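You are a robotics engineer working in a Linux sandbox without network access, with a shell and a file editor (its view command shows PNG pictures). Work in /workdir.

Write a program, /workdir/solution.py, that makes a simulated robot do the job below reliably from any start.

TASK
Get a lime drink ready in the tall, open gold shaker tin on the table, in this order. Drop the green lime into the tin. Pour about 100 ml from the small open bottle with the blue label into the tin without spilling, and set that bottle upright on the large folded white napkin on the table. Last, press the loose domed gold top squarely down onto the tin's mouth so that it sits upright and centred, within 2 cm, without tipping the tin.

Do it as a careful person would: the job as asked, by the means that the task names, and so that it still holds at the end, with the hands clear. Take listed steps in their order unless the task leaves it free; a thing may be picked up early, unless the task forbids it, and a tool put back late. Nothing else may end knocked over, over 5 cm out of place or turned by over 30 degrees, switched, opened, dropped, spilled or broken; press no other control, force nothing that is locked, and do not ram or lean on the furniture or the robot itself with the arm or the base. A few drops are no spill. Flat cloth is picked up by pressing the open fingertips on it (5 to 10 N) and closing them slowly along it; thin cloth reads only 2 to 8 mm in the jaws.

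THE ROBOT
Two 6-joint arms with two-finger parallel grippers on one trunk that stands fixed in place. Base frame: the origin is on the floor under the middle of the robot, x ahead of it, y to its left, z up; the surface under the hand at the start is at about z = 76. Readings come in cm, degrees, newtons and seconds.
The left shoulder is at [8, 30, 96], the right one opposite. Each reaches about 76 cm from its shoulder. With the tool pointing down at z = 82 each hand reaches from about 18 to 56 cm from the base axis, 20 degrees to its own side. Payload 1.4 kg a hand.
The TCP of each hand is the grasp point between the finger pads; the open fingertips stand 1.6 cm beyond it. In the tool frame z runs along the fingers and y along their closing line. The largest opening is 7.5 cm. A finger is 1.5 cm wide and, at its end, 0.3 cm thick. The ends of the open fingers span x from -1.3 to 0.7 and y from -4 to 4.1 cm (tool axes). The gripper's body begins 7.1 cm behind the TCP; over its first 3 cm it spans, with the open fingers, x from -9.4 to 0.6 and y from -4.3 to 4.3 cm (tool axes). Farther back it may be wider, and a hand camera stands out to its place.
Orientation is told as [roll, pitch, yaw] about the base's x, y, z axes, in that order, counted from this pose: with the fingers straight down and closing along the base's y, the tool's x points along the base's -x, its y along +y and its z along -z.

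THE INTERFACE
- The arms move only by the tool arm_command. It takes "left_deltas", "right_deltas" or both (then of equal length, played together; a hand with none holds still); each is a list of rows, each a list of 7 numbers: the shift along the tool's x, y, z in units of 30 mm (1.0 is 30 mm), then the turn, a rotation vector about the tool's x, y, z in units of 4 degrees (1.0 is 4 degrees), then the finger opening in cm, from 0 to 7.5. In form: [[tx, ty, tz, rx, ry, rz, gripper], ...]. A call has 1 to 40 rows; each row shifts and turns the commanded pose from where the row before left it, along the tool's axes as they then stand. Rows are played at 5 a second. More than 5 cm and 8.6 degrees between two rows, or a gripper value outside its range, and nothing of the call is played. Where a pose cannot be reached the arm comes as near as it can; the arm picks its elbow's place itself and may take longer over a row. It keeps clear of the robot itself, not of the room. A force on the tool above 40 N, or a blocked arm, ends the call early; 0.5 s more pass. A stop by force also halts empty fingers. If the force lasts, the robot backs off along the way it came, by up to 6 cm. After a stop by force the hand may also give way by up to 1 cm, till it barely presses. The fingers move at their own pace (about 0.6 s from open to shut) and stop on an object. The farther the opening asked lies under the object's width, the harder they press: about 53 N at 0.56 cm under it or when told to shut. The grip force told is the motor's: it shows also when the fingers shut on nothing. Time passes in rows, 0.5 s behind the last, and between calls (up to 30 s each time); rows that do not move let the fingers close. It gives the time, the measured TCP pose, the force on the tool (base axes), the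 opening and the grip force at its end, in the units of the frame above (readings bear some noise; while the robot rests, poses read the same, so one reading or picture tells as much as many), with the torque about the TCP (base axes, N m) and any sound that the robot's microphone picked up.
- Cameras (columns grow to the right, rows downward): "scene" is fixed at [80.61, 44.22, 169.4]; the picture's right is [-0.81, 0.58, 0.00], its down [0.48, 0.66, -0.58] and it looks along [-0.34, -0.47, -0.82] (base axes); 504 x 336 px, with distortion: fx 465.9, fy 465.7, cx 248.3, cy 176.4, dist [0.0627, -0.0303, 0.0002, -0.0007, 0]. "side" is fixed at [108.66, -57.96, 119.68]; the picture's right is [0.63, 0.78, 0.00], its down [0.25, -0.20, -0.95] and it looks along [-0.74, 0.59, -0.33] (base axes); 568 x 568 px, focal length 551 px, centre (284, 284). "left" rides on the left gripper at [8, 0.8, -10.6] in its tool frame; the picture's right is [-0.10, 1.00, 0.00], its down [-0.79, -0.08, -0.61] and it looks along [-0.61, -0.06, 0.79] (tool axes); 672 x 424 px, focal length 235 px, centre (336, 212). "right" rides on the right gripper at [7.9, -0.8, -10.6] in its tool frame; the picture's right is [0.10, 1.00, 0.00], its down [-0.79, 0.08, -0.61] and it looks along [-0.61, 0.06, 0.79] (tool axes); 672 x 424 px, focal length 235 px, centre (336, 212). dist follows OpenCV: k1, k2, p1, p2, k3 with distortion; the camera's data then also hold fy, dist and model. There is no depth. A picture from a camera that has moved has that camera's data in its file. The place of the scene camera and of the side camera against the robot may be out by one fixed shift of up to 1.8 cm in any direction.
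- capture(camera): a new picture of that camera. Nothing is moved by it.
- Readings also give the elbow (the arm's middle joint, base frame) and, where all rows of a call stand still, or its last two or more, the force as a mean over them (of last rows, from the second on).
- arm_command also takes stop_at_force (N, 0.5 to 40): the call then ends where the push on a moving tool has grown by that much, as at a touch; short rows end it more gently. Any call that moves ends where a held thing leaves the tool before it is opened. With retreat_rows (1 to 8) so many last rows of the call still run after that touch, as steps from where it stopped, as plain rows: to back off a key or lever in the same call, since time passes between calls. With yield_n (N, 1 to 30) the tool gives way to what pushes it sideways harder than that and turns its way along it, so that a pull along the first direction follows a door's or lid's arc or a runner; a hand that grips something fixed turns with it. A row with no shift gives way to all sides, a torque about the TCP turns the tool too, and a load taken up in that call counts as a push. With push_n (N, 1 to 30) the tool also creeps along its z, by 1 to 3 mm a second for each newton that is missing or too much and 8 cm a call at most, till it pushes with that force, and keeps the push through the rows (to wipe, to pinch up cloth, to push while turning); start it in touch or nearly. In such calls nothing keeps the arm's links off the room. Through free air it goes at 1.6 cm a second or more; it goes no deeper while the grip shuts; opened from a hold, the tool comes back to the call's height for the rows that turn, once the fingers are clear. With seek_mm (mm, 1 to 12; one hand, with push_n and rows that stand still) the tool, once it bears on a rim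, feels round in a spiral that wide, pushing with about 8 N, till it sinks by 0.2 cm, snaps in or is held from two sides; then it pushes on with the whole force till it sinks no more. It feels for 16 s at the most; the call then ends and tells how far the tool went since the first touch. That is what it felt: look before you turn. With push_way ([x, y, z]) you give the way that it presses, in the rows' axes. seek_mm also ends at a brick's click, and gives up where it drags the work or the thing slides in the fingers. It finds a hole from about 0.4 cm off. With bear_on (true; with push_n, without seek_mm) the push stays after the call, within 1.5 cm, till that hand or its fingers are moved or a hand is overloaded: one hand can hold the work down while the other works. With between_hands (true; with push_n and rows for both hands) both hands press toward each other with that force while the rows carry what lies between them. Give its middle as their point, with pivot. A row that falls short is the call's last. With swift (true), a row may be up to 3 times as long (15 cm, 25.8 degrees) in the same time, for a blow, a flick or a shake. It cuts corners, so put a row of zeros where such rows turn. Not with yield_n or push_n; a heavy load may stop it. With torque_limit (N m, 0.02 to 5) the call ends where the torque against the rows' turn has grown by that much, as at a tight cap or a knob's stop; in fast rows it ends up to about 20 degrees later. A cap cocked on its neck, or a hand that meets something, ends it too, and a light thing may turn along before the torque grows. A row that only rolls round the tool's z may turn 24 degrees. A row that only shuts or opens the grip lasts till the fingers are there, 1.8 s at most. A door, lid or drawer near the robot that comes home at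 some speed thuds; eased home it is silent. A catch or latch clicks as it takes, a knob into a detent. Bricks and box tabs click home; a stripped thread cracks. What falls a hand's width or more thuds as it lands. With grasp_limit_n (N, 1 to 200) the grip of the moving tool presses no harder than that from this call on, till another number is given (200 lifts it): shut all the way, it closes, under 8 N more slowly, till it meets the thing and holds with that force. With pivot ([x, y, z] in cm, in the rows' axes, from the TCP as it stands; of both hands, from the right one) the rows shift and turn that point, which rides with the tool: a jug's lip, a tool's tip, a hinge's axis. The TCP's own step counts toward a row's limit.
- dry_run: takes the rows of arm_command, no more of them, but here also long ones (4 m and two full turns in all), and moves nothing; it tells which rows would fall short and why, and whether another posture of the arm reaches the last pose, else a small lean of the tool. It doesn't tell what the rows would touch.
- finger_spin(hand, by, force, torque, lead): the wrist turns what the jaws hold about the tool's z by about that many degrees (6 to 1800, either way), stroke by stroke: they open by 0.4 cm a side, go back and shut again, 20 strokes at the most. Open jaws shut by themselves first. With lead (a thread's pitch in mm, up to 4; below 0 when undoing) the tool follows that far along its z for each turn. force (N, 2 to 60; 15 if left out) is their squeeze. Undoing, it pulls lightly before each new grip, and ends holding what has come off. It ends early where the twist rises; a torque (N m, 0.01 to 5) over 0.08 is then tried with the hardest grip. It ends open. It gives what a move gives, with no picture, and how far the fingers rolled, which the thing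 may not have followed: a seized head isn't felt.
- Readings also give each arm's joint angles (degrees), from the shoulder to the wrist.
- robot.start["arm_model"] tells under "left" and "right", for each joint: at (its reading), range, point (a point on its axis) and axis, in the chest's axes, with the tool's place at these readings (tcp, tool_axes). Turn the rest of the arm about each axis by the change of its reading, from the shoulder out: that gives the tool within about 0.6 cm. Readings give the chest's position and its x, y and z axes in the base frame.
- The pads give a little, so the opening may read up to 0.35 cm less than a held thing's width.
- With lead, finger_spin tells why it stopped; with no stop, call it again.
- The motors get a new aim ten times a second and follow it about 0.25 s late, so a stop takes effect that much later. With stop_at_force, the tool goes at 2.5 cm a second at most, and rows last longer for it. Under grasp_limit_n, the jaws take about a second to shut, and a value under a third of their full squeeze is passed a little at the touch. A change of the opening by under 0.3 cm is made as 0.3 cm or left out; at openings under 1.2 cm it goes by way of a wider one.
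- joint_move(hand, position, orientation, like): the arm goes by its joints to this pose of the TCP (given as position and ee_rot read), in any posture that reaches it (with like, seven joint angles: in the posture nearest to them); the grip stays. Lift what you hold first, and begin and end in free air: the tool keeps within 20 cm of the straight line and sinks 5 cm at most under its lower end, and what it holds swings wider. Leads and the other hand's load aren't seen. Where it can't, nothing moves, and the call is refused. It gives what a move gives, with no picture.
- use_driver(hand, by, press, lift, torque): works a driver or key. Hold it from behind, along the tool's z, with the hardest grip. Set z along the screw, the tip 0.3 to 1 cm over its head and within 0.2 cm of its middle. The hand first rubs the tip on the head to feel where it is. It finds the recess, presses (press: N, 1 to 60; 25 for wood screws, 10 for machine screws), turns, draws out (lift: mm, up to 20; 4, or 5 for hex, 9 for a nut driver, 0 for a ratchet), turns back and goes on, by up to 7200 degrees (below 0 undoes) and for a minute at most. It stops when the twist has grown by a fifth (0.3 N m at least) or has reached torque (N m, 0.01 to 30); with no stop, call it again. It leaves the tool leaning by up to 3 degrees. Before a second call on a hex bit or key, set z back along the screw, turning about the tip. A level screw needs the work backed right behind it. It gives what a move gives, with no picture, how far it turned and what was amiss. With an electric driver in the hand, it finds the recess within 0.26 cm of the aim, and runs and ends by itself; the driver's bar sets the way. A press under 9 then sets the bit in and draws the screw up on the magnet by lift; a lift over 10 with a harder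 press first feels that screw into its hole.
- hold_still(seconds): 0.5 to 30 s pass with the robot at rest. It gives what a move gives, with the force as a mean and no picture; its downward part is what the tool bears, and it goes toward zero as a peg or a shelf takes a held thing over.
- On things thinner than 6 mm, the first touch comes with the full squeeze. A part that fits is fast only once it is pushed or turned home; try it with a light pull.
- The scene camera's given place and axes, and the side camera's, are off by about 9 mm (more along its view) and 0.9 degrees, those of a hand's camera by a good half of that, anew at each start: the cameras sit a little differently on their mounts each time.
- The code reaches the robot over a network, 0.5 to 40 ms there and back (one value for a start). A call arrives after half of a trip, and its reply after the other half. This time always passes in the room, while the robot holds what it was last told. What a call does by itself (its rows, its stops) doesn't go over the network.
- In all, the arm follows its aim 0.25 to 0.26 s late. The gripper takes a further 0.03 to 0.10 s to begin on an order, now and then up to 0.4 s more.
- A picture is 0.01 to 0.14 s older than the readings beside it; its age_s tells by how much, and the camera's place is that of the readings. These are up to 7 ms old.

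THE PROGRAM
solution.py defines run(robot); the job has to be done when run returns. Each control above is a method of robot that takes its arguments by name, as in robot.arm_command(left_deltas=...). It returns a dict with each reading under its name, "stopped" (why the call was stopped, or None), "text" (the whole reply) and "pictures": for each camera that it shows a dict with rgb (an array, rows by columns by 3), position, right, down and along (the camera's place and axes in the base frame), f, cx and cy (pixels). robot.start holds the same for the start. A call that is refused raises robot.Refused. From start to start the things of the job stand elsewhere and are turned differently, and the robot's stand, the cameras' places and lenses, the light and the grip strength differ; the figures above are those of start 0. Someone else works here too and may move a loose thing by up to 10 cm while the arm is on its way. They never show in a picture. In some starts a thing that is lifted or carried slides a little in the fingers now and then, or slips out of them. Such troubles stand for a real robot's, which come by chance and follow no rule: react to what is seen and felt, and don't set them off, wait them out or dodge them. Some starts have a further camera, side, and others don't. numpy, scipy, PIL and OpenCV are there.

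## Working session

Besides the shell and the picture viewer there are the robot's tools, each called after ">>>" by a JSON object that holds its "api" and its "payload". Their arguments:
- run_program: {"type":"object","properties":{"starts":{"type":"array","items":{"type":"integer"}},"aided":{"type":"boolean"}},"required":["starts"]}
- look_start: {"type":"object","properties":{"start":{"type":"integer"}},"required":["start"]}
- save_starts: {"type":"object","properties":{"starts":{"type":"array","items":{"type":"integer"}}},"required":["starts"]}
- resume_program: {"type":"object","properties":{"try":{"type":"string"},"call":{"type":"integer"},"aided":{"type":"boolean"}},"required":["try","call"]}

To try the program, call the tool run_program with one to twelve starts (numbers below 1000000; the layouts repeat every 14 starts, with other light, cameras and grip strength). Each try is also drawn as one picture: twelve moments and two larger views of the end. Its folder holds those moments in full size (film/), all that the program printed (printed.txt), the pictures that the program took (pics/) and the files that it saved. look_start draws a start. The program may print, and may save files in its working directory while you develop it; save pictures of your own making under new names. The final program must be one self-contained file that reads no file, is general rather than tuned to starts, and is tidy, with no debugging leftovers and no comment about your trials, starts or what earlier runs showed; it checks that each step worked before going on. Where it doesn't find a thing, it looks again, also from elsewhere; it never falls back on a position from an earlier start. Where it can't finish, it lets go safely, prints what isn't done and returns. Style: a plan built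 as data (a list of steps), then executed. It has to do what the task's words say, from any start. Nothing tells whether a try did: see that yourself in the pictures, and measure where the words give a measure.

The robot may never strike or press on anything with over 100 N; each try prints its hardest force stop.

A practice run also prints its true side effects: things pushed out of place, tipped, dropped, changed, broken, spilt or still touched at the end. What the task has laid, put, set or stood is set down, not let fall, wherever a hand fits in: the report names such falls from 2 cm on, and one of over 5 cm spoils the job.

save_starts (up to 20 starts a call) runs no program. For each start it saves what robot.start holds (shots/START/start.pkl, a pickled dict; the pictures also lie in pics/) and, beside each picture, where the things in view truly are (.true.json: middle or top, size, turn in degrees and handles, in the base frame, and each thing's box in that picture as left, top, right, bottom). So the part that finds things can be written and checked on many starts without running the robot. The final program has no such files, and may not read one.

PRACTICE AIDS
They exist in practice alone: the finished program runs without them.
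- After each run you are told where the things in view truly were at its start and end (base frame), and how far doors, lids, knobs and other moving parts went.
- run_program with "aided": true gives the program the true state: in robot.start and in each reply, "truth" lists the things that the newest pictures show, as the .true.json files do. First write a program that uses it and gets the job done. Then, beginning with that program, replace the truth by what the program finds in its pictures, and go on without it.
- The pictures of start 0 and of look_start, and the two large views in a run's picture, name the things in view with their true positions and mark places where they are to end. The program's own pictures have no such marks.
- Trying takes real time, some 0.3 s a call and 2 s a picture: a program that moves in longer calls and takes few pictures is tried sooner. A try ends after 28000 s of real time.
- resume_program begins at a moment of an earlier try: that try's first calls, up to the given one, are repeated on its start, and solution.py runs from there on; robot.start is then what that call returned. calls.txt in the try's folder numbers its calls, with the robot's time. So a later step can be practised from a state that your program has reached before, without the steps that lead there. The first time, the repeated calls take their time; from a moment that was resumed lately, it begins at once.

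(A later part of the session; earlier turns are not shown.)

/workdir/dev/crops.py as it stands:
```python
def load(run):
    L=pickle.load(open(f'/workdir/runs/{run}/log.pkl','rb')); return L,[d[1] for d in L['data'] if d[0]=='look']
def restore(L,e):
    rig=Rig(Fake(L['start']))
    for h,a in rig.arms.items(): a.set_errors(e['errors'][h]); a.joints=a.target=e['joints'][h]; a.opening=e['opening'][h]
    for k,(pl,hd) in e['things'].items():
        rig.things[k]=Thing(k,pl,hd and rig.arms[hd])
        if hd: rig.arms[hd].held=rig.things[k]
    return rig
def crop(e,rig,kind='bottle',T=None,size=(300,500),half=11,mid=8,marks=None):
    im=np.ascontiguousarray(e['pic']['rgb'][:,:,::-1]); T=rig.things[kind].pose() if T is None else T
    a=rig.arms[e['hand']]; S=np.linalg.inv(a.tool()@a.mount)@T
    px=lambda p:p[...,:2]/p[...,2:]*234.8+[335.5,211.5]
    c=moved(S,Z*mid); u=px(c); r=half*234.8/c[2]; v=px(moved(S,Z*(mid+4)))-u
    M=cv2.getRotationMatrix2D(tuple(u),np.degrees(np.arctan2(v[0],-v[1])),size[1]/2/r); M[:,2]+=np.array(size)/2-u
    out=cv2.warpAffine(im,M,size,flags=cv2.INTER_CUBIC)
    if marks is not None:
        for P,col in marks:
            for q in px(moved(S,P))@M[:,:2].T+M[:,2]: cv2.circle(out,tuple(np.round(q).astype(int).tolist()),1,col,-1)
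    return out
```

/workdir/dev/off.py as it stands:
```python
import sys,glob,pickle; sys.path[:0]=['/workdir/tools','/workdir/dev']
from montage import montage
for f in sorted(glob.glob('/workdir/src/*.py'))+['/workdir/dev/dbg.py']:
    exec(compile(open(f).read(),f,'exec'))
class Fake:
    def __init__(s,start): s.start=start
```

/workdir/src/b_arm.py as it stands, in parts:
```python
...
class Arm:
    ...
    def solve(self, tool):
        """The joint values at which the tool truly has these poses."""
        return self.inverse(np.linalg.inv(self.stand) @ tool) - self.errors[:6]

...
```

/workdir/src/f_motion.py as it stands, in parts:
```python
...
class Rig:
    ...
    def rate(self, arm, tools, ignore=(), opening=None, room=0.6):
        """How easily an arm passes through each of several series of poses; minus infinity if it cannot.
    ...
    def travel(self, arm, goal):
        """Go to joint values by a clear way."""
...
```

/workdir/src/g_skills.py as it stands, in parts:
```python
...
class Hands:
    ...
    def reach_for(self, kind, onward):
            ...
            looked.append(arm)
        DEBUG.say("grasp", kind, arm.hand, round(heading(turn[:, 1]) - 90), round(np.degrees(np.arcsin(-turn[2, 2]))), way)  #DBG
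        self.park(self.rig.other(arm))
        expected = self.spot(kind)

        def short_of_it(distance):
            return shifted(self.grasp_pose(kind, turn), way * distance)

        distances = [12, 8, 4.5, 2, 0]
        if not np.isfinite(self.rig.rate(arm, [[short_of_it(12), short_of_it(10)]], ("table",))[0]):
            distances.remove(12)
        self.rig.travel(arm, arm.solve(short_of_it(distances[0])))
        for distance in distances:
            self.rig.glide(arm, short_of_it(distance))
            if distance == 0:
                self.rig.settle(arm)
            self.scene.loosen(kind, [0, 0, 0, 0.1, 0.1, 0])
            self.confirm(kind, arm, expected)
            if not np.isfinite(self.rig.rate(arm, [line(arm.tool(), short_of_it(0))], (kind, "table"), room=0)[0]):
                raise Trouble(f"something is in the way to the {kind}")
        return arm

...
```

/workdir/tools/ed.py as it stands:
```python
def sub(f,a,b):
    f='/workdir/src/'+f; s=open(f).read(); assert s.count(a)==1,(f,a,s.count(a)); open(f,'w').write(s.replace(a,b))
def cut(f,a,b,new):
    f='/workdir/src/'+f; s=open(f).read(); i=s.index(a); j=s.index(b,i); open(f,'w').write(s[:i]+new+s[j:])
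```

```bash
cd /workdir; cat src/d_vision.py src/e_scene.py
```

```text
# ---------------------------------------------------------------------------------------------- seeing

WORK_AREA = ((24.0, 88.0), (-48.0, 48.0))
GLASS_RANGE = 50.0      # from farther off the bottle's lines are too fine to go by
FAINT_EDGE = 0.012      # change of log colour per pixel that half counts as an edge
EDGE_DOUBT = 0.3        # pixels by which blur may move a whole outline in or out


def sample(image, pixels):
    """Values of a picture between its pixels."""
    flat = pixels.reshape(-1, 2).astype(np.float32)
    padded = np.resize(flat, (len(flat) // 512 + 1, 512, 2))
    values = cv2.remap(image, padded, None, cv2.INTER_LINEAR, borderMode=cv2.BORDER_REPLICATE)
    return values.reshape(-1, *image.shape[2:])[:len(flat)].reshape(pixels.shape[:-1] + image.shape[2:])


def ramp(values, low, high):
    return np.clip((values - low) / (high - low), 0, 1)


@dataclass
class Sighting:
    """What one picture tells of a thing's pose: a quadratic cost around the pose that was fitted."""
    kind: str
    seen: np.ndarray        # in the camera's frame
    curvature: np.ndarray
    slope: np.ndarray
    support: float          # the share of the outline that the picture bears out
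    match: float            # the same, of that part of the outline which nothing hides


class View:
    """A picture of a hand's camera, and the search for known shapes in it."""

    def __init__(self, picture, arm, arms):
        self.camera = arm.tool() @ arm.mount
        self.focus, self.centre = picture["f"], np.array([picture["cx"], picture["cy"]]) - 0.5
        self.colour = cv2.GaussianBlur(picture["rgb"].astype(np.float32), (0, 0), 0.7)
        self.size = np.array(self.colour.shape[1::-1])
        self.arm_depth = self.depth_of_arms(arms)
        self.depth = self.arm_depth
        logs = np.log(self.colour + 8)
        if arm.tint is None:
            arm.tint = self.table_tint(logs)
        red, green, blue = np.moveaxis(logs - arm.tint, -1, 0)
        warm, greenish = (red + green) / 2 - blue, cv2.GaussianBlur(green - red, (0, 0), 0.8)
        plain = 1 - ramp(warm, 0.2, 0.4)
        gold = (1 - plain) * ramp(greenish, 0.08, 0.0)
        self.cue = {"tin": gold, "top": gold, "fallen top": gold, "lime": (1 - plain) * ramp(greenish, -0.04, 0.06),
                    "napkin": 2.5 * green + 2 * plain * warm, "bottle": 14 * plain * greenish.clip(0, 0.12),
                    "label": blue - red, "soda": cv2.GaussianBlur(green - 0.39 * red - 0.61 * blue, (0, 0), 0.6)}
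        layers = np.dstack([(red + green + blue) / 3, 2 * (red - green), 1.2 * (blue - green)]).astype(np.float32)
        across, down = (cv2.Sobel(layers, -1, *way, scale=1 / 8) for way in ((1, 0), (0, 1)))
        grain = np.dstack([(across ** 2 - down ** 2).sum(2), (2 * across * down).sum(2)])
        self.grain = [cv2.GaussianBlur(grain, (0, 0), blur) for blur in (0.6, 1.0, 1.5)]

    def depth_of_arms(self, arms):
        """For a coarse grid of pixels, how far off an arm blocks the view."""
        grid = np.stack(np.meshgrid(*[np.arange(2, size, 4) for size in self.size]), -1)
        rays = unit(np.dstack([(grid - self.centre) / self.focus, np.ones(grid.shape[:2])])).astype(np.float32)
        depth = np.full(grid.shape[:2], np.inf, np.float32)
        for arm in arms:
            middles, radii = arm_balls(arm, arm.joints, bare=True)
            for middle, radius in zip(moved(np.linalg.inv(self.camera), middles), radii):
                distance = np.linalg.norm(middle)
                if distance > radius + 3.5:
                    depth[(rays @ middle > np.sqrt(distance ** 2 - radius ** 2)) & (depth > distance)] = distance
        return depth

    def table_tint(self, logs):
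        """The table's colour in this camera, by which all colours are judged."""
        spots = np.array(list(itertools.product(range(35, 70), range(-35, 35), [TABLE_Z])))
        spots = moved(np.linalg.inv(self.camera), spots)
        return np.median(sample(logs, self.pixels(spots[self.shows(spots)])), 0)

    def pixels(self, points):
        return points[..., :2] / np.maximum(points[..., 2:], 0.1) * self.focus + self.centre

    def shows(self, points):
        """Whether points in the camera's frame are in the picture with nothing known before them."""
        pixels = self.pixels(points)
        cells = np.clip(pixels, 0, self.size - 1).astype(int) // 4
        inside = ((pixels > 4) & (pixels < self.size - 5)).all(-1) & (points[..., 2] > 1)
        return inside & (np.linalg.norm(points, axis=-1) < self.depth[cells[..., 1], cells[..., 0]])

    def hide_behind(self, things, kind):
        """Take account of the things that may cover one of this kind, or blend with it."""
        self.depth = self.arm_depth.copy()
        for thing in things:
            if thing.kind in (kind, "napkin") or {thing.kind, kind} == set(TOPS):
                continue
            seen = np.linalg.inv(self.camera) @ thing.pose()
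            alike = self.cue[thing.kind] is self.cue[kind]
            cover = np.zeros(self.depth.shape, np.uint8)
            for part in SHAPES[thing.kind].parts:
                points = moved(seen, part)
                pixels = self.pixels(points[points[:, 2] > 1]).clip(-2000, 2000)
                if len(pixels) > 2:
                    cv2.fillConvexPoly(cover, cv2.convexHull((pixels / 4).astype(np.int32)), 1)
            distance = 0 if alike else np.linalg.norm(moved(seen, Z * SHAPES[thing.kind].height / 2))
            covered = cv2.dilate(cover, np.ones((3, 3))) > 0
            self.depth[covered] = np.minimum(self.depth[covered], distance)

    def outline(self, parts, seen, count=100):
        """Points of a shape that lie on its outline in the picture, and the outward directions there."""
        hulls = []
        for part in parts:
            points = moved(seen, part)
            part, points = part[points[:, 2] > 1], points[points[:, 2] > 1]
            if len(part) > 2:
                ring = cv2.convexHull(self.pixels(points).astype(np.float32), returnPoints=False)[:, 0]
                hulls.append((part[ring], self.pixels(points[ring])))
        sides = [np.roll(corners, -1, 0) - corners for _, corners in hulls]
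        outward = [unit(side[:, ::-1] * [1, -1]) for side in sides]
        steps = [np.linalg.norm(np.roll(corners, -1, 0) - corners, axis=1) + 1e-9 for corners, _ in hulls]
        spacing = sum(step.sum() for step in steps) / count
        found = [np.zeros((0, 5))]
        for number, (corners, _) in enumerate(hulls):
            ends = np.r_[0, np.cumsum(steps[number])]
            along = np.arange(spacing / 2, ends[-1], spacing)
            side = np.searchsorted(ends, along) - 1
            share = ((along - ends[side]) / steps[number][side])[:, None]
            points = corners[side] * (1 - share) + np.roll(corners, -1, 0)[side] * share
            beyond = self.pixels(moved(seen, points)) + 1.5 * outward[number][side]
            free = np.ones(len(points), bool)
            for (_, polygon), normals in zip(hulls, outward):
                free &= (beyond @ normals.T - (polygon * normals).sum(1)).max(1) > 1.0
            found.append(np.c_[points, outward[number][side]][free])
        found = np.vstack(found)
        return found[:, :3], found[:, 3:]

    def lines(self, kind, seen):
        """The outline of a thing, and the rings that show through glass."""
        found = [self.outline(SHAPES[kind].parts, seen)]
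        for radius, height, faintness in SHAPES[kind].rings:
            points = lathed((radius, height))[::faintness]
            along = self.pixels(moved(seen, points + 0.01 * np.cross(Z, points))) - self.pixels(moved(seen, points))
            found.append((points, unit(along[:, ::-1] * [1, -1])))
        return [np.vstack(part) for part in zip(*found)]

    def line_evidence(self, pixels, normals, blur=0):
        """From -1 to 1: whether there are lines or edges of any colour across these directions."""
        grain = sample(self.grain[blur], pixels)
        x, y = normals[..., 0], normals[..., 1]
        return (grain[..., 0] * (x * x - y * y) + grain[..., 1] * 2 * x * y) / (
            np.hypot(grain[..., 0], grain[..., 1]) + FAINT_EDGE ** 2)

    def sweep(self, kind, seen, spread):
        """The pose within a spread at which a glass thing's lines agree best with the picture."""
        draws = np.random.default_rng(0).standard_normal((2000, 6)) @ np.linalg.cholesky(spread).T
        cost = np.linalg.inv(spread)
        best = np.zeros((1, 6))
        for width, blur, count in ((1.0, 2, 2000), (0.25, 1, 1000), (0.1, 0, 600)):
            points, normals = self.lines(kind, seen @ nudge(best[0]))
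            changes = np.resize(best, (count, 6)) + width * draws[:count] * np.linspace(0.1, 1.2, count)[:, None]
            turns = Rotation.from_rotvec(changes[:, :3], degrees=True).as_matrix()
            placed = moved(seen, points @ np.swapaxes(turns, 1, 2) + changes[:, None, 3:])
            shown = self.shows(placed)
            evidence = (self.line_evidence(self.pixels(placed), normals, blur) * shown).sum(1)
            oddness = (changes @ cost * changes).sum(1)
            scores = evidence / (shown.sum(1) + 0.2 * len(points)) - 0.002 * oddness - 0.02 * np.minimum(oddness / 2, 1)
            best = changes[np.argsort(-scores)[:count // 100]]
        return seen @ nudge(best[0])

    def shows_label(self, seen):
        """Whether some stretch of the bottle's wall is blue where the label should be."""
        points = moved(seen, lathed(*[(2.6, height) for height in np.linspace(LABEL[0] + 0.6, LABEL[1] - 0.6, 5)]))
        shown = self.shows(points)
        blue = shown * ramp(sample(self.cue["label"], self.pixels(points)), 0.05, 0.18)
        blue, shown = (uniform_filter1d(values.reshape(5, -1).mean(0), 20, mode="wrap") for values in (blue, shown))
        return (blue / (shown + 0.05)).max() > 0.3

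    def contrast(self, kind, points, normals, margin):
        """For sets of outline points: how much more the inside looks like the thing than the outside does."""
        pixels, step = self.pixels(points), normals * (margin * self.focus / np.maximum(points[..., 2:], 5))
        cue, shown = self.cue[kind], self.shows(points)
        rise = np.clip(sample(cue, pixels - step) - sample(cue, pixels + step), -1, 1)
        return (rise * shown).sum(-1) / (shown.sum(-1) + 0.25 * shown.shape[-1] + 1e-9)

    def search(self, kind, area):
        """The likeliest places for a thing on a stretch of the table, the best first."""
        shape, from_base = SHAPES[kind], np.linalg.inv(self.camera)
        parts = shape.parts[:1] if kind == "bottle" else shape.parts
        offsets = np.array(list(itertools.product(np.arange(-3.6, 4, 0.8), np.arange(-3.6, 4, 0.8), [0])))
        turns = {"napkin": range(0, 90, 10), "lime": range(0, 180, 45), "fallen top": range(0, 360, 24)}.get(kind, [0])
        found = []
        for x, y in itertools.product(*[np.arange(low + 4, high, 8) for low, high in area]):
            middle = moved(from_base, [x, y, TABLE_Z + shape.height / 2])
            if middle[2] < 5 or (np.abs(self.pixels(middle) - self.centre) > 0.6 * self.size).any():
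                continue
            for turn in turns:
                place = pose(turned(Z * turn), (x, y, TABLE_Z))
                points, normals = self.outline(parts, from_base @ place, 48)
                points = moved(from_base @ place, points) + (offsets @ from_base[:3, :3].T)[:, None]
                scores = self.contrast(kind, points, normals, 1.2 if kind == "napkin" else 0.7)
                found.append((scores.max(), shifted(place, offsets[scores.argmax()])))
        best = []
        for score, place in sorted(found, key=lambda entry: -entry[0]):
            if score > 0.2 and all(np.linalg.norm(place[:3, 3] - other[:3, 3]) > 4 for other in best):
                best.append(place)
        return best[:3]

    def edges(self, kind, pixels, normals, reach):
        """How far along each normal the thing's edge lies, and whether there is one."""
        steps = np.arange(-reach - 2, reach + 2.1, 0.5)
        if SHAPES[kind].rings:
            evidence = self.line_evidence(pixels[:, None] + normals[:, None] * steps[:, None], normals[:, None]).clip(0)
            weights = evidence ** 4 * np.exp(-0.5 * (steps / reach) ** 2) + 1e-9
            return weights @ steps / weights.sum(1), evidence[:, np.abs(steps) < 1].max(1) > 0.4
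        cue = sample(self.cue[kind], pixels[:, None] + normals[:, None] * steps[:, None])
        fall, steps = cue[:, :-6] - cue[:, 6:], steps[3:-3]
        best = (fall.clip(None, 1.2) * np.exp(-0.4 * (steps / reach) ** 2)).argmax(1)
        offsets = steps[best]
        for _ in range(2):
            across = offsets[:, None] + np.arange(-3, 3.1, 0.25)
            colours = sample(self.colour, pixels[:, None] + normals[:, None] * across[..., None])
            colours = colours - colours[:, -5:-2].mean(1, keepdims=True)
            inside = colours[:, 2:5].mean(1, keepdims=True)
            share = (colours * inside).sum(-1) / ((inside ** 2).sum(-1) + 1e-6)
            offsets = offsets + share[:, 4:-4].clip(0, 1).sum(1) * 0.25 - 2.125
        return offsets, fall[np.arange(len(best)), best] > 0.25

    def fit(self, kind, start, spread, reaches):
        """Fit a shape to the picture, from a pose in the base frame with so much spread (a covariance).

        Each round looks for edges within one of the reaches, which are in pixels.
        """
        first = seen = np.linalg.inv(self.camera) @ start
        if SHAPES[kind].rings:
            seen, reaches = self.sweep(kind, seen, spread), (2, 2, 2)
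        for reach in reaches:
            points, normals = self.lines(kind, seen)
            placed = moved(seen, points)
            shown = self.shows(placed)
            if shown.sum() < 0.25 * len(points) + 1:
                return None
            points, normals, placed = points[shown], normals[shown], placed[shown]
            offsets, found = self.edges(kind, self.pixels(placed), normals, reach)
            rise = np.c_[normals, -(normals * placed[:, :2]).sum(1) / placed[:, 2]] * self.focus / placed[:, 2:]
            rise = rise @ seen[:3, :3]
            slopes = np.c_[np.radians(np.cross(points, rise)), rise, np.ones(len(points))]
            noise, change = max(0.4, reach / 5), np.zeros(7)
            prior = np.linalg.inv(block_diag(spread, EDGE_DOUBT ** 2))
            drift = np.r_[change_between(first, seen), 0]
            for scale in (reach, 2 * noise, 1.5 * noise):
                misses = offsets - slopes @ change
                weights = 0.15 * found / noise ** 2 / (1 + (misses / scale) ** 2) ** 2
                curvature, slope = slopes.T * weights @ slopes, -slopes.T @ (weights * offsets)
                change = np.linalg.solve(curvature + prior, -slope - prior @ drift)
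            last, seen = seen, seen @ nudge(change[:6])
        fitting = (found & (np.abs(offsets - slopes @ change) < max(1.0, 0.09 * self.focus / placed[:, 2].mean()))).sum()
        flaws = np.diag(np.r_[0.2, 0.2, SHAPES[kind].twist, 0.02, 0.02, 0.02, EDGE_DOUBT] ** 2)
        if SHAPES[kind].rings:
            if np.linalg.norm(moved(last, 8 * Z)) > GLASS_RANGE or not self.shows_label(last):
                return None
            fitting = 1.45 * self.line_evidence(self.pixels(placed), normals).sum()
            away = last[:3, 3] @ last[:3, :3]
            flaws[3:6, 3:6] += np.outer(away, away) * 0.03 ** 2 + np.eye(3) * 0.08 ** 2
        soften = np.linalg.inv(np.eye(7) + curvature @ flaws)
        return Sighting(kind, last, (soften @ curvature)[:6, :6], (soften @ slope)[:6],
                        fitting / len(shown), fitting / shown.sum())
# ---------------------------------------------------------------------------------------------- keeping track

SHOT_DOUBT = np.array([0.15] * 3 + [0.07] * 3)          # of the camera's pose in any one picture
ON_TABLE = np.array([0.05, 0.05, 0.05, 6.0, 6.0, 0.02])
IN_HAND = np.array([1.0, 5.0, 1.0, 0.8, 0.08, 0.8])
# Pairs of the least support and match that will do for a thing where it was, and for one found elsewhere.
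TRACKED = {"bottle": [(0.45, 0.45)], "napkin": [(0.3, 0.7)], "lime": [(0.35, 0.45), (0.25, 0.8)],
           "other": [(0.4, 0.6), (0.2, 0.75)]}
FOUND = {"bottle": [(0.65, 0.65)], "napkin": [(0.65, 0.65)], "other": [(0.65, 0.65), (0.45, 0.88)]}


def doubt_of(thing):
    """How little is known of a thing's pose once it may have been moved."""
    doubt = (IN_HAND if thing.holder else ON_TABLE).copy()
    if SHAPES[thing.kind].twist:
        doubt[2] = 40
    return doubt


def meets(sighting, demands):
    return sighting is not None and any(sighting.support > support and sighting.match > match
                                        for support, match in demands.get(sighting.kind, demands["other"]))


class Scene:
    """A Kalman filter over the arms' errors and the things' poses, fed with the hand cameras' pictures."""

    def __init__(self, rig):
        self.rig, self.things = rig, rig.things
        sizes = {**{hand: len(ARM_DOUBT) for hand in rig.arms}, **{kind: 6 for kind in SHAPES}, "shot": 6}
        ends = np.cumsum(list(sizes.values()))
        self.slots = {name: slice(end - size, end) for (name, size), end in zip(sizes.items(), ends)}
        self.spread = np.eye(ends[-1])
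        for hand in rig.arms:
            self.renew(hand, ARM_DOUBT)

    def renew(self, name, doubt):
        slot = self.slots[name]
        self.spread[slot] = self.spread[:, slot] = 0
        self.spread[slot, slot] = np.diag(doubt ** 2)

    def loosen(self, name, doubt):
        self.spread[self.slots[name], self.slots[name]] += np.diag(np.asarray(doubt) ** 2)

    def forget(self, kind):
        thing = self.things.pop(kind, None)
        if thing and thing.holder:
            thing.holder.held, thing.holder.load = None, np.zeros(3)

    def put(self, kind, place, holder=None, doubt=None):
        """Take a thing to be about here from now on."""
        self.forget(kind)
        thing = self.things[kind] = Thing(kind, place, holder)
        if holder:
            holder.held = thing
        self.renew(kind, doubt_of(thing) if doubt is None else np.asarray(doubt))

    def slopes(self, arm, thing):
        """How a thing would move before an arm's camera with each of the filter's unknowns."""
        frame = thing.pose()
        slopes = np.zeros((len(self.spread), 6))
        slopes[self.slots[thing.kind]] = nudging(thing.holder.tool() if thing.holder else pose(place=frame[:3, 3]), frame)
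        slopes[self.slots[arm.hand]] = -arm.slopes(frame)
        if thing.holder:
            slopes[self.slots[thing.holder.hand]][:12] += thing.holder.slopes(frame)[:12]
        if thing.holder is not arm:
            slopes[self.slots["shot"]] = -nudging(arm.tool() @ arm.mount, frame)
        return slopes

    def apply(self, change):
        for hand, arm in self.rig.arms.items():
            arm.set_errors(arm.errors + change[self.slots[hand]])
        for kind, thing in self.things.items():
            thing.place = nudge(change[self.slots[kind]], thing.place[:3, 3] * (not thing.holder)) @ thing.place

    def weigh(self, arm, sightings, spread, done):
        """The best further change, the spread after it, and how badly the sightings then fit."""
        curvature = np.linalg.inv(spread)
        slope, cost = curvature @ done, done @ curvature @ done
        camera = arm.tool() @ arm.mount
        for sighting in sightings:
            thing = self.things[sighting.kind]
            shot = nudge(done[self.slots["shot"]] * (thing.holder is not arm))
            miss = change_between(camera @ shot @ sighting.seen, thing.pose())
            slopes = self.slopes(arm, thing)
            curvature = curvature + slopes @ sighting.curvature @ slopes.T
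            slope = slope + slopes @ (sighting.curvature @ miss + sighting.slope)
            cost += miss @ (sighting.curvature @ miss + 2 * sighting.slope)
        change = -np.linalg.solve(curvature, slope)
        return change, np.linalg.inv(curvature), cost + slope @ change

    def absorb(self, arm, sightings):
        """Update the filter; a thing that fits badly counts as moved if it is held or well seen, else as mistaken."""
        def loosened(kind):
            extra = np.zeros(len(done))
            extra[self.slots[kind]] = doubt_of(self.things[kind]) ** 2
            return spread + np.diag(extra)

        spread, done = self.spread, np.zeros(len(self.spread))
        while sightings:
            cost = self.weigh(arm, sightings, spread, done)[2]
            options = [(12, sightings, loosened(sighting.kind), sighting.kind) for sighting in sightings
                       if self.things[sighting.kind].holder or meets(sighting, FOUND)]
            options += [(30, [s for s in sightings if s is not sighting], spread, sighting.kind) for sighting in sightings]
            costs = [price + self.weigh(arm, kept, wider, done)[2] for price, kept, wider, _ in options]
            if min(costs) > cost:
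                break
            price, sightings, spread, kind = options[int(np.argmin(costs))]
            DEBUG.say("   ", "moved" if price < 20 else "dropped", kind, round(cost, 1), round(min(costs) - price, 1))  #DBG
        for _ in range(3):
            change, self.spread, _ = self.weigh(arm, sightings, spread, done)
            self.apply(change)
            done += change
        return sightings

    def sight(self, view, arm, thing, doubt, loose=True):
        """Fit a thing to a picture, from where it is within a doubt (a covariance); with loose, it may have shifted."""
        slot, spread = self.slots[thing.kind], self.spread.copy()
        spread[slot] = spread[:, slot] = 0
        spread[slot, slot] = doubt + loose * np.diag(np.minimum(doubt_of(thing), [9, 9, 30, 2, 2, 2]) ** 2)
        slopes = self.slopes(arm, thing)
        spread = slopes.T @ spread @ slopes + np.diag([0.5] * 3 + [0.2] * 3) ** 2
        sighting = view.fit(thing.kind, thing.pose(), spread, (14, 10, 7, 5, 3, 2, 2) if loose else (4, 3, 2, 2))
        self.tried.append(sighting)  #DBG
        return sighting

    def track(self, view, arm, thing):
        """A sighting of a thing where it was, or near there if that fits clearly better; None if neither will do."""
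        doubt = self.spread[self.slots[thing.kind], self.slots[thing.kind]]
        sighting = self.sight(view, arm, thing, doubt, loose=False)
        if not sighting or sighting.match < 0.9:
            other = self.sight(view, arm, thing, doubt)
            if not sighting or other and other.match > sighting.match + 0.1:
                sighting = other
        return sighting if meets(sighting, TRACKED) else None

    def find(self, view, arm, kind):
        """Look for a thing where it was, and if it is not there, all around."""
        view.hide_behind(self.things.values(), kind)
        known = self.things.get(kind)
        if known and known.holder:
            return None if SHAPES[kind].rings else self.track(view, arm, known)
        tracked, area = None, WORK_AREA
        if known and not known.lost:
            tracked, area = self.track(view, arm, known), [(middle - 12, middle + 12) for middle in known.place[:2, 3]]
            if tracked and tracked.match > 0.7:
                return tracked
        sighting, least = tracked, tracked.support + 0.1 if tracked else 0
        for place in view.search(kind, area) + ([known.place] if known and known.lost else []):
            other = self.sight(view, arm, Thing(kind, place), 0)
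            if meets(other, FOUND) and other.support > least:
                sighting, found, least = other, place, other.support
        if sighting is not tracked and (not known or known.lost or np.linalg.norm((found - known.place)[:3, 3]) > 3):
            DEBUG.say("    found", kind, found[:3, 3], round(sighting.support, 2))  #DBG
            self.put(kind, found)
        return sighting

    def look(self, arm, kinds):
        """Take a picture with an arm's camera and learn from it; gives the view and the things that it showed."""
        view = View(self.rig.robot.capture(camera=arm.hand)["pictures"][arm.hand], arm, self.rig.arms.values())
        self.tried = []  #DBG
        self.loosen(arm.hand, 0.02 * ARM_DOUBT)
        seen = []
        for glass in (False, True):
            self.renew("shot", SHOT_DOUBT)
            sightings = [self.find(view, arm, kind) for kind in kinds if bool(SHAPES[kind].rings) == glass]
            seen += [sighting.kind for sighting in self.absorb(arm, [s for s in sightings if s])]
            view.camera = arm.tool() @ arm.mount
        DEBUG.look(self, view, arm, seen)  #DBG
        return view, seen
```

```bash
cd /workdir; cat dev/sim.py dev/exp11.py dev/dbg.py tools/build.py tools/g.sh
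```

```text
"""Kinematic stand-in for the robot, to try the planning on many layouts."""
exec(open('/workdir/dev/off.py').read()); exec(open('/workdir/dev/crops.py').read())
import io,contextlib,traceback
START=pickle.load(open('/workdir/out/levels.pkl','rb'))[0]['L']['start'] if not glob.glob('/workdir/out/start.pkl') else pickle.load(open('/workdir/out/start.pkl','rb'))
pickle.dump(START,open('/workdir/out/start.pkl','wb')) if not glob.glob('/workdir/out/start.pkl') else None
LAY=pickle.load(open('/workdir/out/lay.pkl','rb')); KINDS=['lime','tin','bottle','napkin','top']
class Quiet:
    log=[]
    def say(s,*a):
        if a[0] in('grasp','stance','TROUBLE'): s.log.append(' '.join(str(x) for x in a))
    def __getattr__(s,n): return lambda *a,**k:None
DEBUG=Quiet(); STAT={}
def send(self,arm,rows,**o):
    arm.joints=arm.target; self.time=getattr(self,'time',0)+0.2*len(rows)+0.5
    if 'grasp_limit_n' in o:
        if arm.grip>0: arm.opening=arm.grip; self.thuds+=1
        else:
            k=min(GRASPS,key=lambda k:np.linalg.norm(moved(self.things[k].pose(),GRASPS[k].point)-arm.tool()[:3,3]) if k in self.things else 99); arm.opening=np.mean(GRASPS[k].widths)
def rows(self,arm,path,pace):
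    path=np.vstack([arm.target,path]); t=arm.chain(path)[0][:,:3,3]; arm.target=path[-1]
    return [0]*(int(1.5*np.linalg.norm(np.diff(t,axis=0),axis=1).sum()/pace)+2)
def look(self,arm,kinds):
    cam=arm.tool()@arm.mount; seen=[]; other=self.rig.other(arm); balls,r=arm_balls(other,other.joints,bare=True); STAT['looks']=STAT.get('looks',0)+1
    for k in kinds:
        if k not in self.things and k not in WORLD or k=='top' and k in self.things and self.things[k].lost and FALL: continue
        if k in self.things and self.things[k].holder: seen+=[k]*(k!='bottle'); continue
        T=self.things[k].place if k in self.things else WORLD[k]
        R=7 if k=='napkin' else 3
        P=T[:3,3]+np.array([(R,0,0),(-R,0,0),(0,R,0),(0,-R,0)]*2)+Z*np.repeat([.1,.9],4)[:,None]*SHAPES[k].height
        p=moved(np.linalg.inv(cam),P); ok=(p[:,2]>1)&(abs(p[:,0]/p[:,2])<1.4)&(abs(p[:,1]/p[:,2])<.88)
        S=np.linspace(cam[:3,3],P,25)[1:-2]; ok&=~((self.rig.gap(S,(k,'table'))<0)|(np.linalg.norm(S[:,:,None]-balls,axis=-1)<r).any(-1)).any(0)
        if ok.mean()>=(.5 if self.known_ok(k) else .75) and (k!='bottle' or np.linalg.norm(p.mean(0))<48):
            seen.append(k)
            if k not in self.things: self.put(k,WORLD.pop(k))
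            self.things[k].lost=False
    return None,seen
Scene.known_ok=lambda s,k:k in s.things and not s.things[k].lost
Rig.send,Rig.rows,Scene.look=send,rows,look; Rig.restate=lambda s,a:None; Rig.wait=lambda s,t:None
surface_evidence=lambda v,p:np.exp(-(HEIGHTS-8.2)**2); waterline_evidence=lambda v,p:HEIGHTS*0
FALL=len(sys.argv)>1 and sys.argv[1]=='2'
def trial(xy,seed=0):
    global WORLD
    rng=np.random.default_rng(seed); WORLD={k:pose(turned(Z*rng.uniform(0,360)*bool(SHAPES[k].twist)),[*p,76]) for k,p in zip(KINDS,xy)}
    DEBUG.log=[]; STAT.clear(); job=Bartender(Fake(START)); t0=time.process_time(); ok=True
    for a in job.arms: a.set_errors(rng.normal(size=18)*ARM_DOUBT*(seed>0))
    with contextlib.redirect_stdout(io.StringIO()):
        try:
            for step in PLAN:
                if FALL and step is PLAN[6]:
                    for _ in range(999):
                        p=job.spot('top')+level(rng.uniform(0,360))*rng.uniform(3,12)
                        if np.linalg.norm(p-job.spot('tin'))>10 and np.linalg.norm(p-job.spot('bottle'))>9 and 38<p[0]<70: break
                    az=rng.uniform(-180,180); WORLD['fallen top']=pose(turned(Z*az),p); job.things['top'].lost=True; DEBUG.log=['TROUBLE fell at %s %d'%(p.round(),az)]
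                if not carry_out(step,job): ok=False; job.give_up(); DEBUG.log.append('GAVE UP held=%s'%[a.held and a.held.kind for a in job.arms]); break
        except Exception: ok=False; DEBUG.log.append(traceback.format_exc())
    return ok,list(DEBUG.log),round(time.process_time()-t0,1),round(job.rig.time),STAT['looks']
def shaken(lay,seed):
    rng=np.random.default_rng(seed); xy=np.array(LAY[lay],float)
    for _ in range(999):
        k=rng.choice([0,1,2,4]); a=rng.uniform(0,360); n=xy[k]+level(a)[:2]*rng.uniform(4,10); R=np.array([2.9,4.2,2.7,9,4.3])
        if all(np.linalg.norm(n-xy[j])>R[k]+R[j]+2.5 for j in range(5) if j!=k) and 30<n[0]<68 and abs(n[1])<36: xy[k]=n; return xy,KINDS[k]
def one(a):
    lay,seed,mv=a; xy,k=shaken(lay,seed) if mv==1 else (LAY[lay],'')
    return (a,k,np.round(xy,0).tolist())+trial(xy,seed)
if __name__=='__main__':
    from multiprocessing import Pool
    mv=int(sys.argv[1]); seeds=eval(sys.argv[2]); lays=eval(sys.argv[3]) if len(sys.argv)>3 else range(14); verbose=len(sys.argv)>4; n=bad=0
    with Pool(2) as p:
        for a,k,xy,ok,log,cpu,t,looks in p.imap(one,[(l,s*14+l if s else 0,mv) for s in seeds for l in lays]):
            n+=1; bad+=not ok; tr=[x for x in log if not x.startswith(('grasp','stance'))]
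            if verbose: print(a,ok,cpu,t,looks,' | '.join(log))
            elif tr: print(a,k,xy,ok,cpu,t,' | '.join(dict.fromkeys(tr)))
    print(n,'tried',bad,'failed')
# calibration: pour beside the tin so that the report tells the amount; stop after the pour
_tool = Stance.tool
def _beside(self, place, tin, tilt):
    return _tool(self, place, tin - level(self.course) * 9, tilt)
Stance.tool = _beside
PLAN[:] = [PLAN[0], PLAN[1], PLAN[3], PLAN[4]]
NAME={'fallen top':'shaker top','tin':'cocktail shaker','top':'shaker top','lime':'lime','napkin':'folded napkin','bottle':'soda water bottle'}
np.set_printoptions(precision=2, suppress=True, linewidth=250)
def true_things(truth):
    o={}
    for k,nm in NAME.items():
        for t in truth or []:
            if t['name']==nm: o[k]=Thing(k,pose(turned(Z*t['yaw']),[*t['centre'][:2],76.]))
    return o
def overlay(view,rgb,things):
    im=np.ascontiguousarray(rgb[:,:,::-1]).astype(np.uint8)
    for t in things:
        seen=np.linalg.inv(view.camera)@t.pose(); P,n=view.lines(t.kind,seen)
        for u in view.pixels(moved(seen,P)).clip(-999,999): cv2.circle(im,tuple(np.round(u).astype(int).tolist()),0,(0,0,255),-1)
    return im
class Debug:
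    def __init__(s): s.data=[]; s.n=0; s.tag=''; s.job=None; s.last=None; s.quiet=False
    def begin(s,job):
        s.job=job; rig=job.rig; robot=rig.robot
        class Spy:
            start=robot.start; Refused=robot.Refused
            def __getattr__(_,name):
                def call(**kw):
                    r=getattr(robot,name)(**kw)
                    if name=='capture': s.last=r
                    extra=[l for l in r['text'].splitlines() if 'sound' in l or 'heard' in l or 'stopped' in l or 'microph' in l]
                    if extra: s.say('!!',extra)
                    return r
                return call
        rig.robot=Spy()
    def say(s,*a):
        if s.job:
            with open('say.txt','a') as f: print('[%5.1f]'%s.job.rig.reading['time_s'],*a,file=f)
    def move(s,rig,arm,path):
        s.data.append(('move',arm.hand,np.array(path)[-6:],arm.joints,arm.inverse(arm.command),arm.load.copy(),arm.sag(arm.joints)))
        if np.abs(arm.joints-arm.target).max()>2.5: s.say('LAG',arm.hand,arm.joints-arm.target)
    def truth(s,job,kind):
        for t in job.rig.reading.get('truth') or []:
            if t['name']==NAME[kind]: return (t['centre'],t['tilt'],t['foot_top_z'])
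    def record(s,scene,arm):
        rig=scene.rig
        s.data.append(('look',dict(n=s.n,hand=arm.hand,tag=s.tag,pic=dict(s.last['pictures'][arm.hand]),truth=s.last.get('truth'),joints={h:a.joints for h,a in rig.arms.items()},opening={h:a.opening for h,a in rig.arms.items()},errors={h:a.errors for h,a in rig.arms.items()},things={k:(t.place,t.holder and t.holder.hand) for k,t in scene.things.items()},spread=scene.spread.copy(),time=rig.reading['time_s'])))
    def look(s,scene,view,arm,seen):
        if not s.job: return
        s.n+=1; s.record(scene,arm); tr={t['name']:t for t in s.last.get('truth') or []}; txt=[]
        for k,t in scene.things.items():
            if k in seen:
                T=t.pose(); c=moved(T,Z*SHAPES[k].height/2)
                txt.append(k[:3]+(str(np.round(c-tr[NAME[k]]['centre'],1)) if NAME[k] in tr else str(np.round(c,1)))+('/%.0f:%s'%(lean_of(T),tr[NAME[k]]['tilt'] if NAME[k] in tr else '') if t.holder else ''))
        s.say('look',s.n,arm.hand[0],' '.join(txt),'|',' '.join('%s %.2f/%.2f'%(x.kind[:3],x.support,x.match) for x in scene.tried if x and (x.kind not in seen or x.match<0.75)))
        cv2.imwrite('v%03d.jpg'%s.n,overlay(view,s.last['pictures'][arm.hand]['rgb'],scene.things.values()),[1,92])
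    def look_only(s,job,arm):
        pic=job.rig.robot.capture(camera=arm.hand)['pictures'][arm.hand]; s.n+=1; s.record(job.scene,arm)
        cv2.imwrite('v%03d.jpg'%s.n,overlay(View(pic,arm,job.arms),pic['rgb'],job.things.values()),[1,92])
    def end(s):
        pickle.dump(dict(start={k:v for k,v in s.job.rig.robot.start.items()},data=s.data),open('log.pkl','wb'))
DEBUG=Debug()
"""build.py [final] extra.py ... : concatenates src/*.py (+ extras) into solution.py"""
import sys,glob,re
args=sys.argv[1:]; final='final' in args; out='solution.py'
for a in args:
    if a.startswith('out='): out=a[4:]
upto=[a[5:] for a in args if a.startswith('upto=')]
files=[f for f in sorted(glob.glob('/workdir/src/*.py')) if not upto or f.split('/')[-1][0]<=upto[0]]+[a for a in args if a.endswith('.py') and not a.startswith('out=')]
text='\n\n\n'.join(open(f).read().strip('\n') for f in files)+'\n'
if final:
    text=re.sub(r'(?ms)^[ ]*#DBG<.*?#DBG>\n','',text)
    text=''.join(l for l in text.splitlines(True) if not l.rstrip().endswith('#DBG'))
    text=re.sub(r'\n{4,}','\n\n\n',text).rstrip('\n')+'\n'
open('/workdir/'+out,'w').write(text); print(out,len(text.splitlines()),'lines')
#!/bin/bash
# g.sh PREFIX [pattern]
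P=${2:-"TROUBLE|LEVEL|TILT|  tilt|REST|SEATED|gripped|grasp|stance|moved|dropped|let go|top pressed|top loose|top over|lower|!!|LAG"}
for d in /workdir/runs/$1*; do echo "== $d"; grep -E "$P" $d/say.txt | sed -E 's/np\.float64//g; s/([0-9]\.[0-9]{2})[0-9]+/\1/g' | cut -c1-170; done
```

```bash
cd /workdir; python3 tools/build.py dev/dbg.py; OMP_NUM_THREADS=1 timeout 570 python3 dev/sim.py 2 "[1]" "[1,5,9]" v
```

```text
solution.py 1876 lines
(1, 15, 2) False 7.6 275 95 TROUBLE fell at [56. 27. 76.] -54 | grasp fallen top left -50 59 [-0.55  0.4   0.73] | TROUBLE press the top onto the tin there is no clear way for the left arm | grasp fallen top left -50 59 [-0.55  0.4   0.73] | TROUBLE press the top onto the tin there is no clear way for the left arm | grasp fallen top left -66 62 [-0.4   0.49  0.77] | TROUBLE press the top onto the tin there is no clear way for the left arm | grasp fallen top left -50 65 [-0.5   0.31  0.81] | TROUBLE press the top onto the tin there is no clear way for the left arm | grasp fallen top left -66 62 [-0.4   0.49  0.77] | TROUBLE press the top onto the tin there is no clear way for the left arm | grasp fallen top left -58 67 [-0.44  0.36  0.82] | TROUBLE press the top onto the tin there is no clear way for the left arm | GAVE UP held=[None, None]
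(5, 19, 2) False 6.3 265 95 TROUBLE fell at [53. 17. 76.] 20 | grasp fallen top left 12 63 [-0.63 -0.14  0.77] | TROUBLE press the top onto the tin there is no clear way for the left arm | grasp fallen top left 20 63 [-0.6  -0.22  0.77] | TROUBLE press the top onto the tin there is no clear way for the left arm | grasp fallen top left 20 63 [-0.6  -0.22  0.77] | TROUBLE press the top onto the tin there is no clear way for the left arm | grasp fallen top left 12 63 [-0.63 -0.14  0.77] | TROUBLE press the top onto the tin there is no clear way for the left arm | grasp fallen top left 28 63 [-0.57 -0.31  0.77] | TROUBLE press the top onto the tin there is no clear way for the left arm | grasp fallen top left 12 63 [-0.63 -0.14  0.77] | TROUBLE press the top onto the tin there is no clear way for the left arm | GAVE UP held=[None, None]
(9, 23, 2) False 5.3 277 95 TROUBLE fell at [59. 17. 76.] -16 | grasp fallen top left -16 63 [-0.62  0.18  0.77] | TROUBLE press the top onto the tin there is no clear way for the left arm | grasp fallen top left -16 63 [-0.62  0.18  0.77] | TROUBLE press the top onto the tin there is no clear way for the left arm | grasp fallen top left -24 63 [-0.59  0.26  0.77] | TROUBLE press the top onto the tin there is no clear way for the left arm | grasp fallen top left -8 63 [-0.64  0.09  0.77] | TROUBLE press the top onto the tin there is no clear way for the left arm | grasp fallen top left -16 63 [-0.62  0.18  0.77] | TROUBLE press the top onto the tin there is no clear way for the left arm | grasp fallen top left -8 63 [-0.64  0.09  0.77] | TROUBLE press the top onto the tin there is no clear way for the left arm | GAVE UP held=[None, None]
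3 tried 3 failed
```

```bash
cd /workdir; cp -r src src_bak3; python3 - <<'E'
import sys; sys.path.insert(0,'tools')
from ed import *
sub('g_skills.py','''        distances = [12, 8, 4.5, 2, 0]
        if not np.isfinite(self.rig.rate(arm, [[short_of_it(12), short_of_it(10)]], ("table",))[0]):
            distances.remove(12)
        self.rig.travel(arm, arm.solve(short_of_it(distances[0])))
        for distance in distances:
''','''        starts = (12, 10, 8)
        free = np.isfinite(self.rig.rate(arm, [[short_of_it(distance)] for distance in starts], ("table",)))
        distances = [12] * free[0] + [10 if free[1] and not free[0] else 8, 4.5, 2, 0]
        self.rig.travel(arm, arm.solve(short_of_it(distances[0])))
        for distance in distances:
''')
E
sed -i 's/distances = \[12\] \* free\[0\] + \[10 if free\[1\] and not free\[0\] else 8, 4.5, 2, 0\]/distances = ([12, 8] if free[0] else [10 if free[1] else 8]) + [4.5, 2, 0]/' src/g_skills.py; grep -n "distances" src/g_skills.py;  OMP_NUM_THREADS=1 timeout 570 python3 dev/sim.py 2 "[1,2,3]" "range(14)" | cut -c1-420
```

```text
215:        distances = ([12, 8] if free[0] else [10 if free[1] else 8]) + [4.5, 2, 0]
216:        self.rig.travel(arm, arm.solve(short_of_it(distances[0])))
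217:        for distance in distances:
(0, 14, 2)  [[51.0, 6.0], [62.0, 4.0], [49.0, -12.0], [64.0, -15.0], [44.0, 30.0]] True 4.2 242 TROUBLE fell at [46. 34. 76.] 114
(1, 15, 2)  [[34.0, 17.0], [43.0, -5.0], [32.0, -24.0], [65.0, -7.0], [49.0, 23.0]] True 5.6 304 TROUBLE fell at [56. 27. 76.] -54 | TROUBLE press the top onto the tin the top lay the wrong way round
(2, 16, 2)  [[48.0, 11.0], [43.0, -6.0], [35.0, -18.0], [63.0, -15.0], [44.0, 22.0]] True 4.0 300 TROUBLE fell at [38. 15. 76.] -177 | TROUBLE press the top onto the tin the top lay the wrong way round
(3, 17, 2)  [[34.0, -3.0], [51.0, -0.0], [42.0, -19.0], [69.0, -16.0], [50.0, 22.0]] True 6.3 309 TROUBLE fell at [58. 30. 76.] -173 | TROUBLE press the top onto the tin the top lay the wrong way round
(4, 18, 2)  [[47.0, 16.0], [48.0, -5.0], [44.0, -21.0], [77.0, -19.0], [60.0, 11.0]] False 3.8 235 TROUBLE fell at [65. 11. 76.] -37 | TROUBLE press the top onto the tin the fallen top cannot be gripped where it stands | GAVE UP held=[None, None]
(5, 19, 2)  [[41.0, -2.0], [59.0, 4.0], [52.0, -26.0], [73.0, -14.0], [49.0, 24.0]] True 5.1 302 TROUBLE fell at [53. 17. 76.] 20 | TROUBLE press the top onto the tin the top lay the wrong way round
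(6, 20, 2)  [[44.0, 10.0], [45.0, -12.0], [56.0, -11.0], [77.0, -17.0], [56.0, 19.0]] True 4.5 302 TROUBLE fell at [58. 30. 76.] -141 | TROUBLE press the top onto the tin the top lay the wrong way round
(7, 21, 2)  [[51.0, 13.0], [45.0, 0.0], [51.0, -25.0], [70.0, -11.0], [65.0, 9.0]] False 3.9 233 TROUBLE fell at [69. 19. 76.] 76 | TROUBLE press the top onto the tin the fallen top cannot be gripped where it stands | GAVE UP held=[None, None]
(8, 22, 2)  [[43.0, 5.0], [52.0, 5.0], [42.0, -17.0], [70.0, -3.0], [53.0, 26.0]] False 3.8 230 TROUBLE fell at [65. 28. 76.] 77 | TROUBLE press the top onto the tin the fallen top cannot be gripped where it stands | GAVE UP held=[None, None]
(9, 23, 2)  [[49.0, 19.0], [55.0, -3.0], [45.0, -18.0], [74.0, -14.0], [62.0, 14.0]] True 4.3 311 TROUBLE fell at [59. 17. 76.] -16 | TROUBLE press the top onto the tin the top lay the wrong way round
(10, 24, 2)  [[43.0, 11.0], [46.0, -9.0], [46.0, -25.0], [69.0, -17.0], [58.0, 8.0]] True 3.1 236 TROUBLE fell at [53.  8. 76.] 146
(11, 25, 2)  [[41.0, 22.0], [46.0, 1.0], [40.0, -25.0], [64.0, -8.0], [63.0, 10.0]] False 3.7 204 TROUBLE fell at [56.  3. 76.] 30 | TROUBLE press the top onto the tin the fallen top cannot be gripped where it stands | GAVE UP held=[None, None]
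(12, 26, 2)  [[48.0, 24.0], [64.0, -0.0], [50.0, -4.0], [69.0, -20.0], [66.0, 14.0]] True 5.0 318 TROUBLE fell at [69. 16. 76.] 105 | TROUBLE press the top onto the tin the top lay the wrong way round
(13, 27, 2)  [[46.0, 1.0], [55.0, -17.0], [55.0, -33.0], [78.0, -19.0], [51.0, 18.0]] True 4.1 298 TROUBLE fell at [58. 18. 76.] 53 | TROUBLE press the top onto the tin the top lay the wrong way round
(0, 28, 2)  [[51.0, 6.0], [62.0, 4.0], [49.0, -12.0], [64.0, -15.0], [44.0, 30.0]] True 4.2 309 TROUBLE fell at [53. 28. 76.] 21 | TROUBLE press the top onto the tin the top lay the wrong way round
(1, 29, 2)  [[34.0, 17.0], [43.0, -5.0], [32.0, -24.0], [65.0, -7.0], [49.0, 23.0]] True 4.5 305 TROUBLE fell at [46. 18. 76.] 160 | TROUBLE press the top onto the tin the top lay the wrong way round
(2, 30, 2)  [[48.0, 11.0], [43.0, -6.0], [35.0, -18.0], [63.0, -15.0], [44.0, 22.0]] True 3.0 235 TROUBLE fell at [52. 17. 76.] 63
(3, 31, 2)  [[34.0, -3.0], [51.0, -0.0], [42.0, -19.0], [69.0, -16.0], [50.0, 22.0]] True 4.5 299 TROUBLE fell at [45. 27. 76.] -165 | TROUBLE press the top onto the tin the top lay the wrong way round
(4, 32, 2)  [[47.0, 16.0], [48.0, -5.0], [44.0, -21.0], [77.0, -19.0], [60.0, 11.0]] False 3.9 238 TROUBLE fell at [58.  0. 76.] -137 | TROUBLE press the top onto the tin the fallen top cannot be gripped where it stands | GAVE UP held=[None, None]
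(5, 33, 2)  [[41.0, -2.0], [59.0, 4.0], [52.0, -26.0], [73.0, -14.0], [49.0, 24.0]] True 4.8 298 TROUBLE fell at [50. 19. 76.] 172 | TROUBLE press the top onto the tin the top lay the wrong way round
(6, 34, 2)  [[44.0, 10.0], [45.0, -12.0], [56.0, -11.0], [77.0, -17.0], [56.0, 19.0]] True 4.4 298 TROUBLE fell at [52. 23. 76.] 20 | TROUBLE press the top onto the tin the top lay the wrong way round
(7, 35, 2)  [[51.0, 13.0], [45.0, 0.0], [51.0, -25.0], [70.0, -11.0], [65.0, 9.0]] False 4.0 236 TROUBLE fell at [68. 17. 76.] 22 | TROUBLE press the top onto the tin the fallen top cannot be gripped where it stands | GAVE UP held=[None, None]
(8, 36, 2)  [[43.0, 5.0], [52.0, 5.0], [42.0, -17.0], [70.0, -3.0], [53.0, 26.0]] True 4.2 293 TROUBLE fell at [56. 31. 76.] 24 | TROUBLE press the top onto the tin the top lay the wrong way round
(9, 37, 2)  [[49.0, 19.0], [55.0, -3.0], [45.0, -18.0], [74.0, -14.0], [62.0, 14.0]] False 4.0 239 TROUBLE fell at [62. 17. 76.] -51 | TROUBLE press the top onto the tin the fallen top cannot be gripped where it stands | GAVE UP held=[None, None]
(10, 38, 2)  [[43.0, 11.0], [46.0, -9.0], [46.0, -25.0], [69.0, -17.0], [58.0, 8.0]] True 4.0 300 TROUBLE fell at [47.  7. 76.] -98 | TROUBLE press the top onto the tin the top lay the wrong way round
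(11, 39, 2)  [[41.0, 22.0], [46.0, 1.0], [40.0, -25.0], [64.0, -8.0], [63.0, 10.0]] False 4.4 246 TROUBLE fell at [59.  4. 76.] -150 | TROUBLE press the top onto the tin the fallen top cannot be gripped where it stands | GAVE UP held=[None, None]
(12, 40, 2)  [[48.0, 24.0], [64.0, -0.0], [50.0, -4.0], [69.0, -20.0], [66.0, 14.0]] False 4.0 244 TROUBLE fell at [63. 19. 76.] -69 | TROUBLE press the top onto the tin the fallen top cannot be gripped where it stands | GAVE UP held=[None, None]
(13, 41, 2)  [[46.0, 1.0], [55.0, -17.0], [55.0, -33.0], [78.0, -19.0], [51.0, 18.0]] True 4.1 308 TROUBLE fell at [57. 11. 76.] 130 | TROUBLE press the top onto the tin the top lay the wrong way round
(0, 42, 2)  [[51.0, 6.0], [62.0, 4.0], [49.0, -12.0], [64.0, -15.0], [44.0, 30.0]] True 4.6 248 TROUBLE fell at [49. 22. 76.] -67
(1, 43, 2)  [[34.0, 17.0], [43.0, -5.0], [32.0, -24.0], [65.0, -7.0], [49.0, 23.0]] True 4.2 302 TROUBLE fell at [56. 27. 76.] -153 | TROUBLE press the top onto the tin the top lay the wrong way round
(2, 44, 2)  [[48.0, 11.0], [43.0, -6.0], [35.0, -18.0], [63.0, -15.0], [44.0, 22.0]] True 4.3 236 TROUBLE fell at [39. 30. 76.] 145
(3, 45, 2)  [[34.0, -3.0], [51.0, -0.0], [42.0, -19.0], [69.0, -16.0], [50.0, 22.0]] True 4.6 301 TROUBLE fell at [49. 18. 76.] -175 | TROUBLE press the top onto the tin the top lay the wrong way round
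(4, 46, 2)  [[47.0, 16.0], [48.0, -5.0], [44.0, -21.0], [77.0, -19.0], [60.0, 11.0]] False 5.7 243 TROUBLE fell at [67.  9. 76.] -18 | TROUBLE press the top onto the tin the fallen top cannot be gripped where it stands | GAVE UP held=[None, None]
(5, 47, 2)  [[41.0, -2.0], [59.0, 4.0], [52.0, -26.0], [73.0, -14.0], [49.0, 24.0]] True 3.3 237 TROUBLE fell at [52. 23. 76.] 46
(6, 48, 2)  [[44.0, 10.0], [45.0, -12.0], [56.0, -11.0], [77.0, -17.0], [56.0, 19.0]] True 6.1 301 TROUBLE fell at [55. 23. 76.] -57 | TROUBLE press the top onto the tin the top lay the wrong way round
(7, 49, 2)  [[51.0, 13.0], [45.0, 0.0], [51.0, -25.0], [70.0, -11.0], [65.0, 9.0]] True 3.3 231 TROUBLE fell at [57. 17. 76.] -106
(8, 50, 2)  [[43.0, 5.0], [52.0, 5.0], [42.0, -17.0], [70.0, -3.0], [53.0, 26.0]] True 3.2 240 TROUBLE fell at [49. 32. 76.] -46
(9, 51, 2)  [[49.0, 19.0], [55.0, -3.0], [45.0, -18.0], [74.0, -14.0], [62.0, 14.0]] True 5.9 305 TROUBLE fell at [68. 14. 76.] 173 | TROUBLE press the top onto the tin the top lay the wrong way round
(10, 52, 2)  [[43.0, 11.0], [46.0, -9.0], [46.0, -25.0], [69.0, -17.0], [58.0, 8.0]] True 4.6 234 TROUBLE fell at [51.  9. 76.] 52
(11, 53, 2)  [[41.0, 22.0], [46.0, 1.0], [40.0, -25.0], [64.0, -8.0], [63.0, 10.0]] False 4.0 232 TROUBLE fell at [56. 10. 76.] -147 | TROUBLE press the top onto the tin the fallen top cannot be gripped where it stands | GAVE UP held=[None, None]
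(12, 54, 2)  [[48.0, 24.0], [64.0, -0.0], [50.0, -4.0], [69.0, -20.0], [66.0, 14.0]] True 5.4 248 TROUBLE fell at [61. 22. 76.] 90
(13, 55, 2)  [[46.0, 1.0], [55.0, -17.0], [55.0, -33.0], [78.0, -19.0], [51.0, 18.0]] True 3.3 245 TROUBLE fell at [57. 11. 76.] -118
42 tried 11 failed
```

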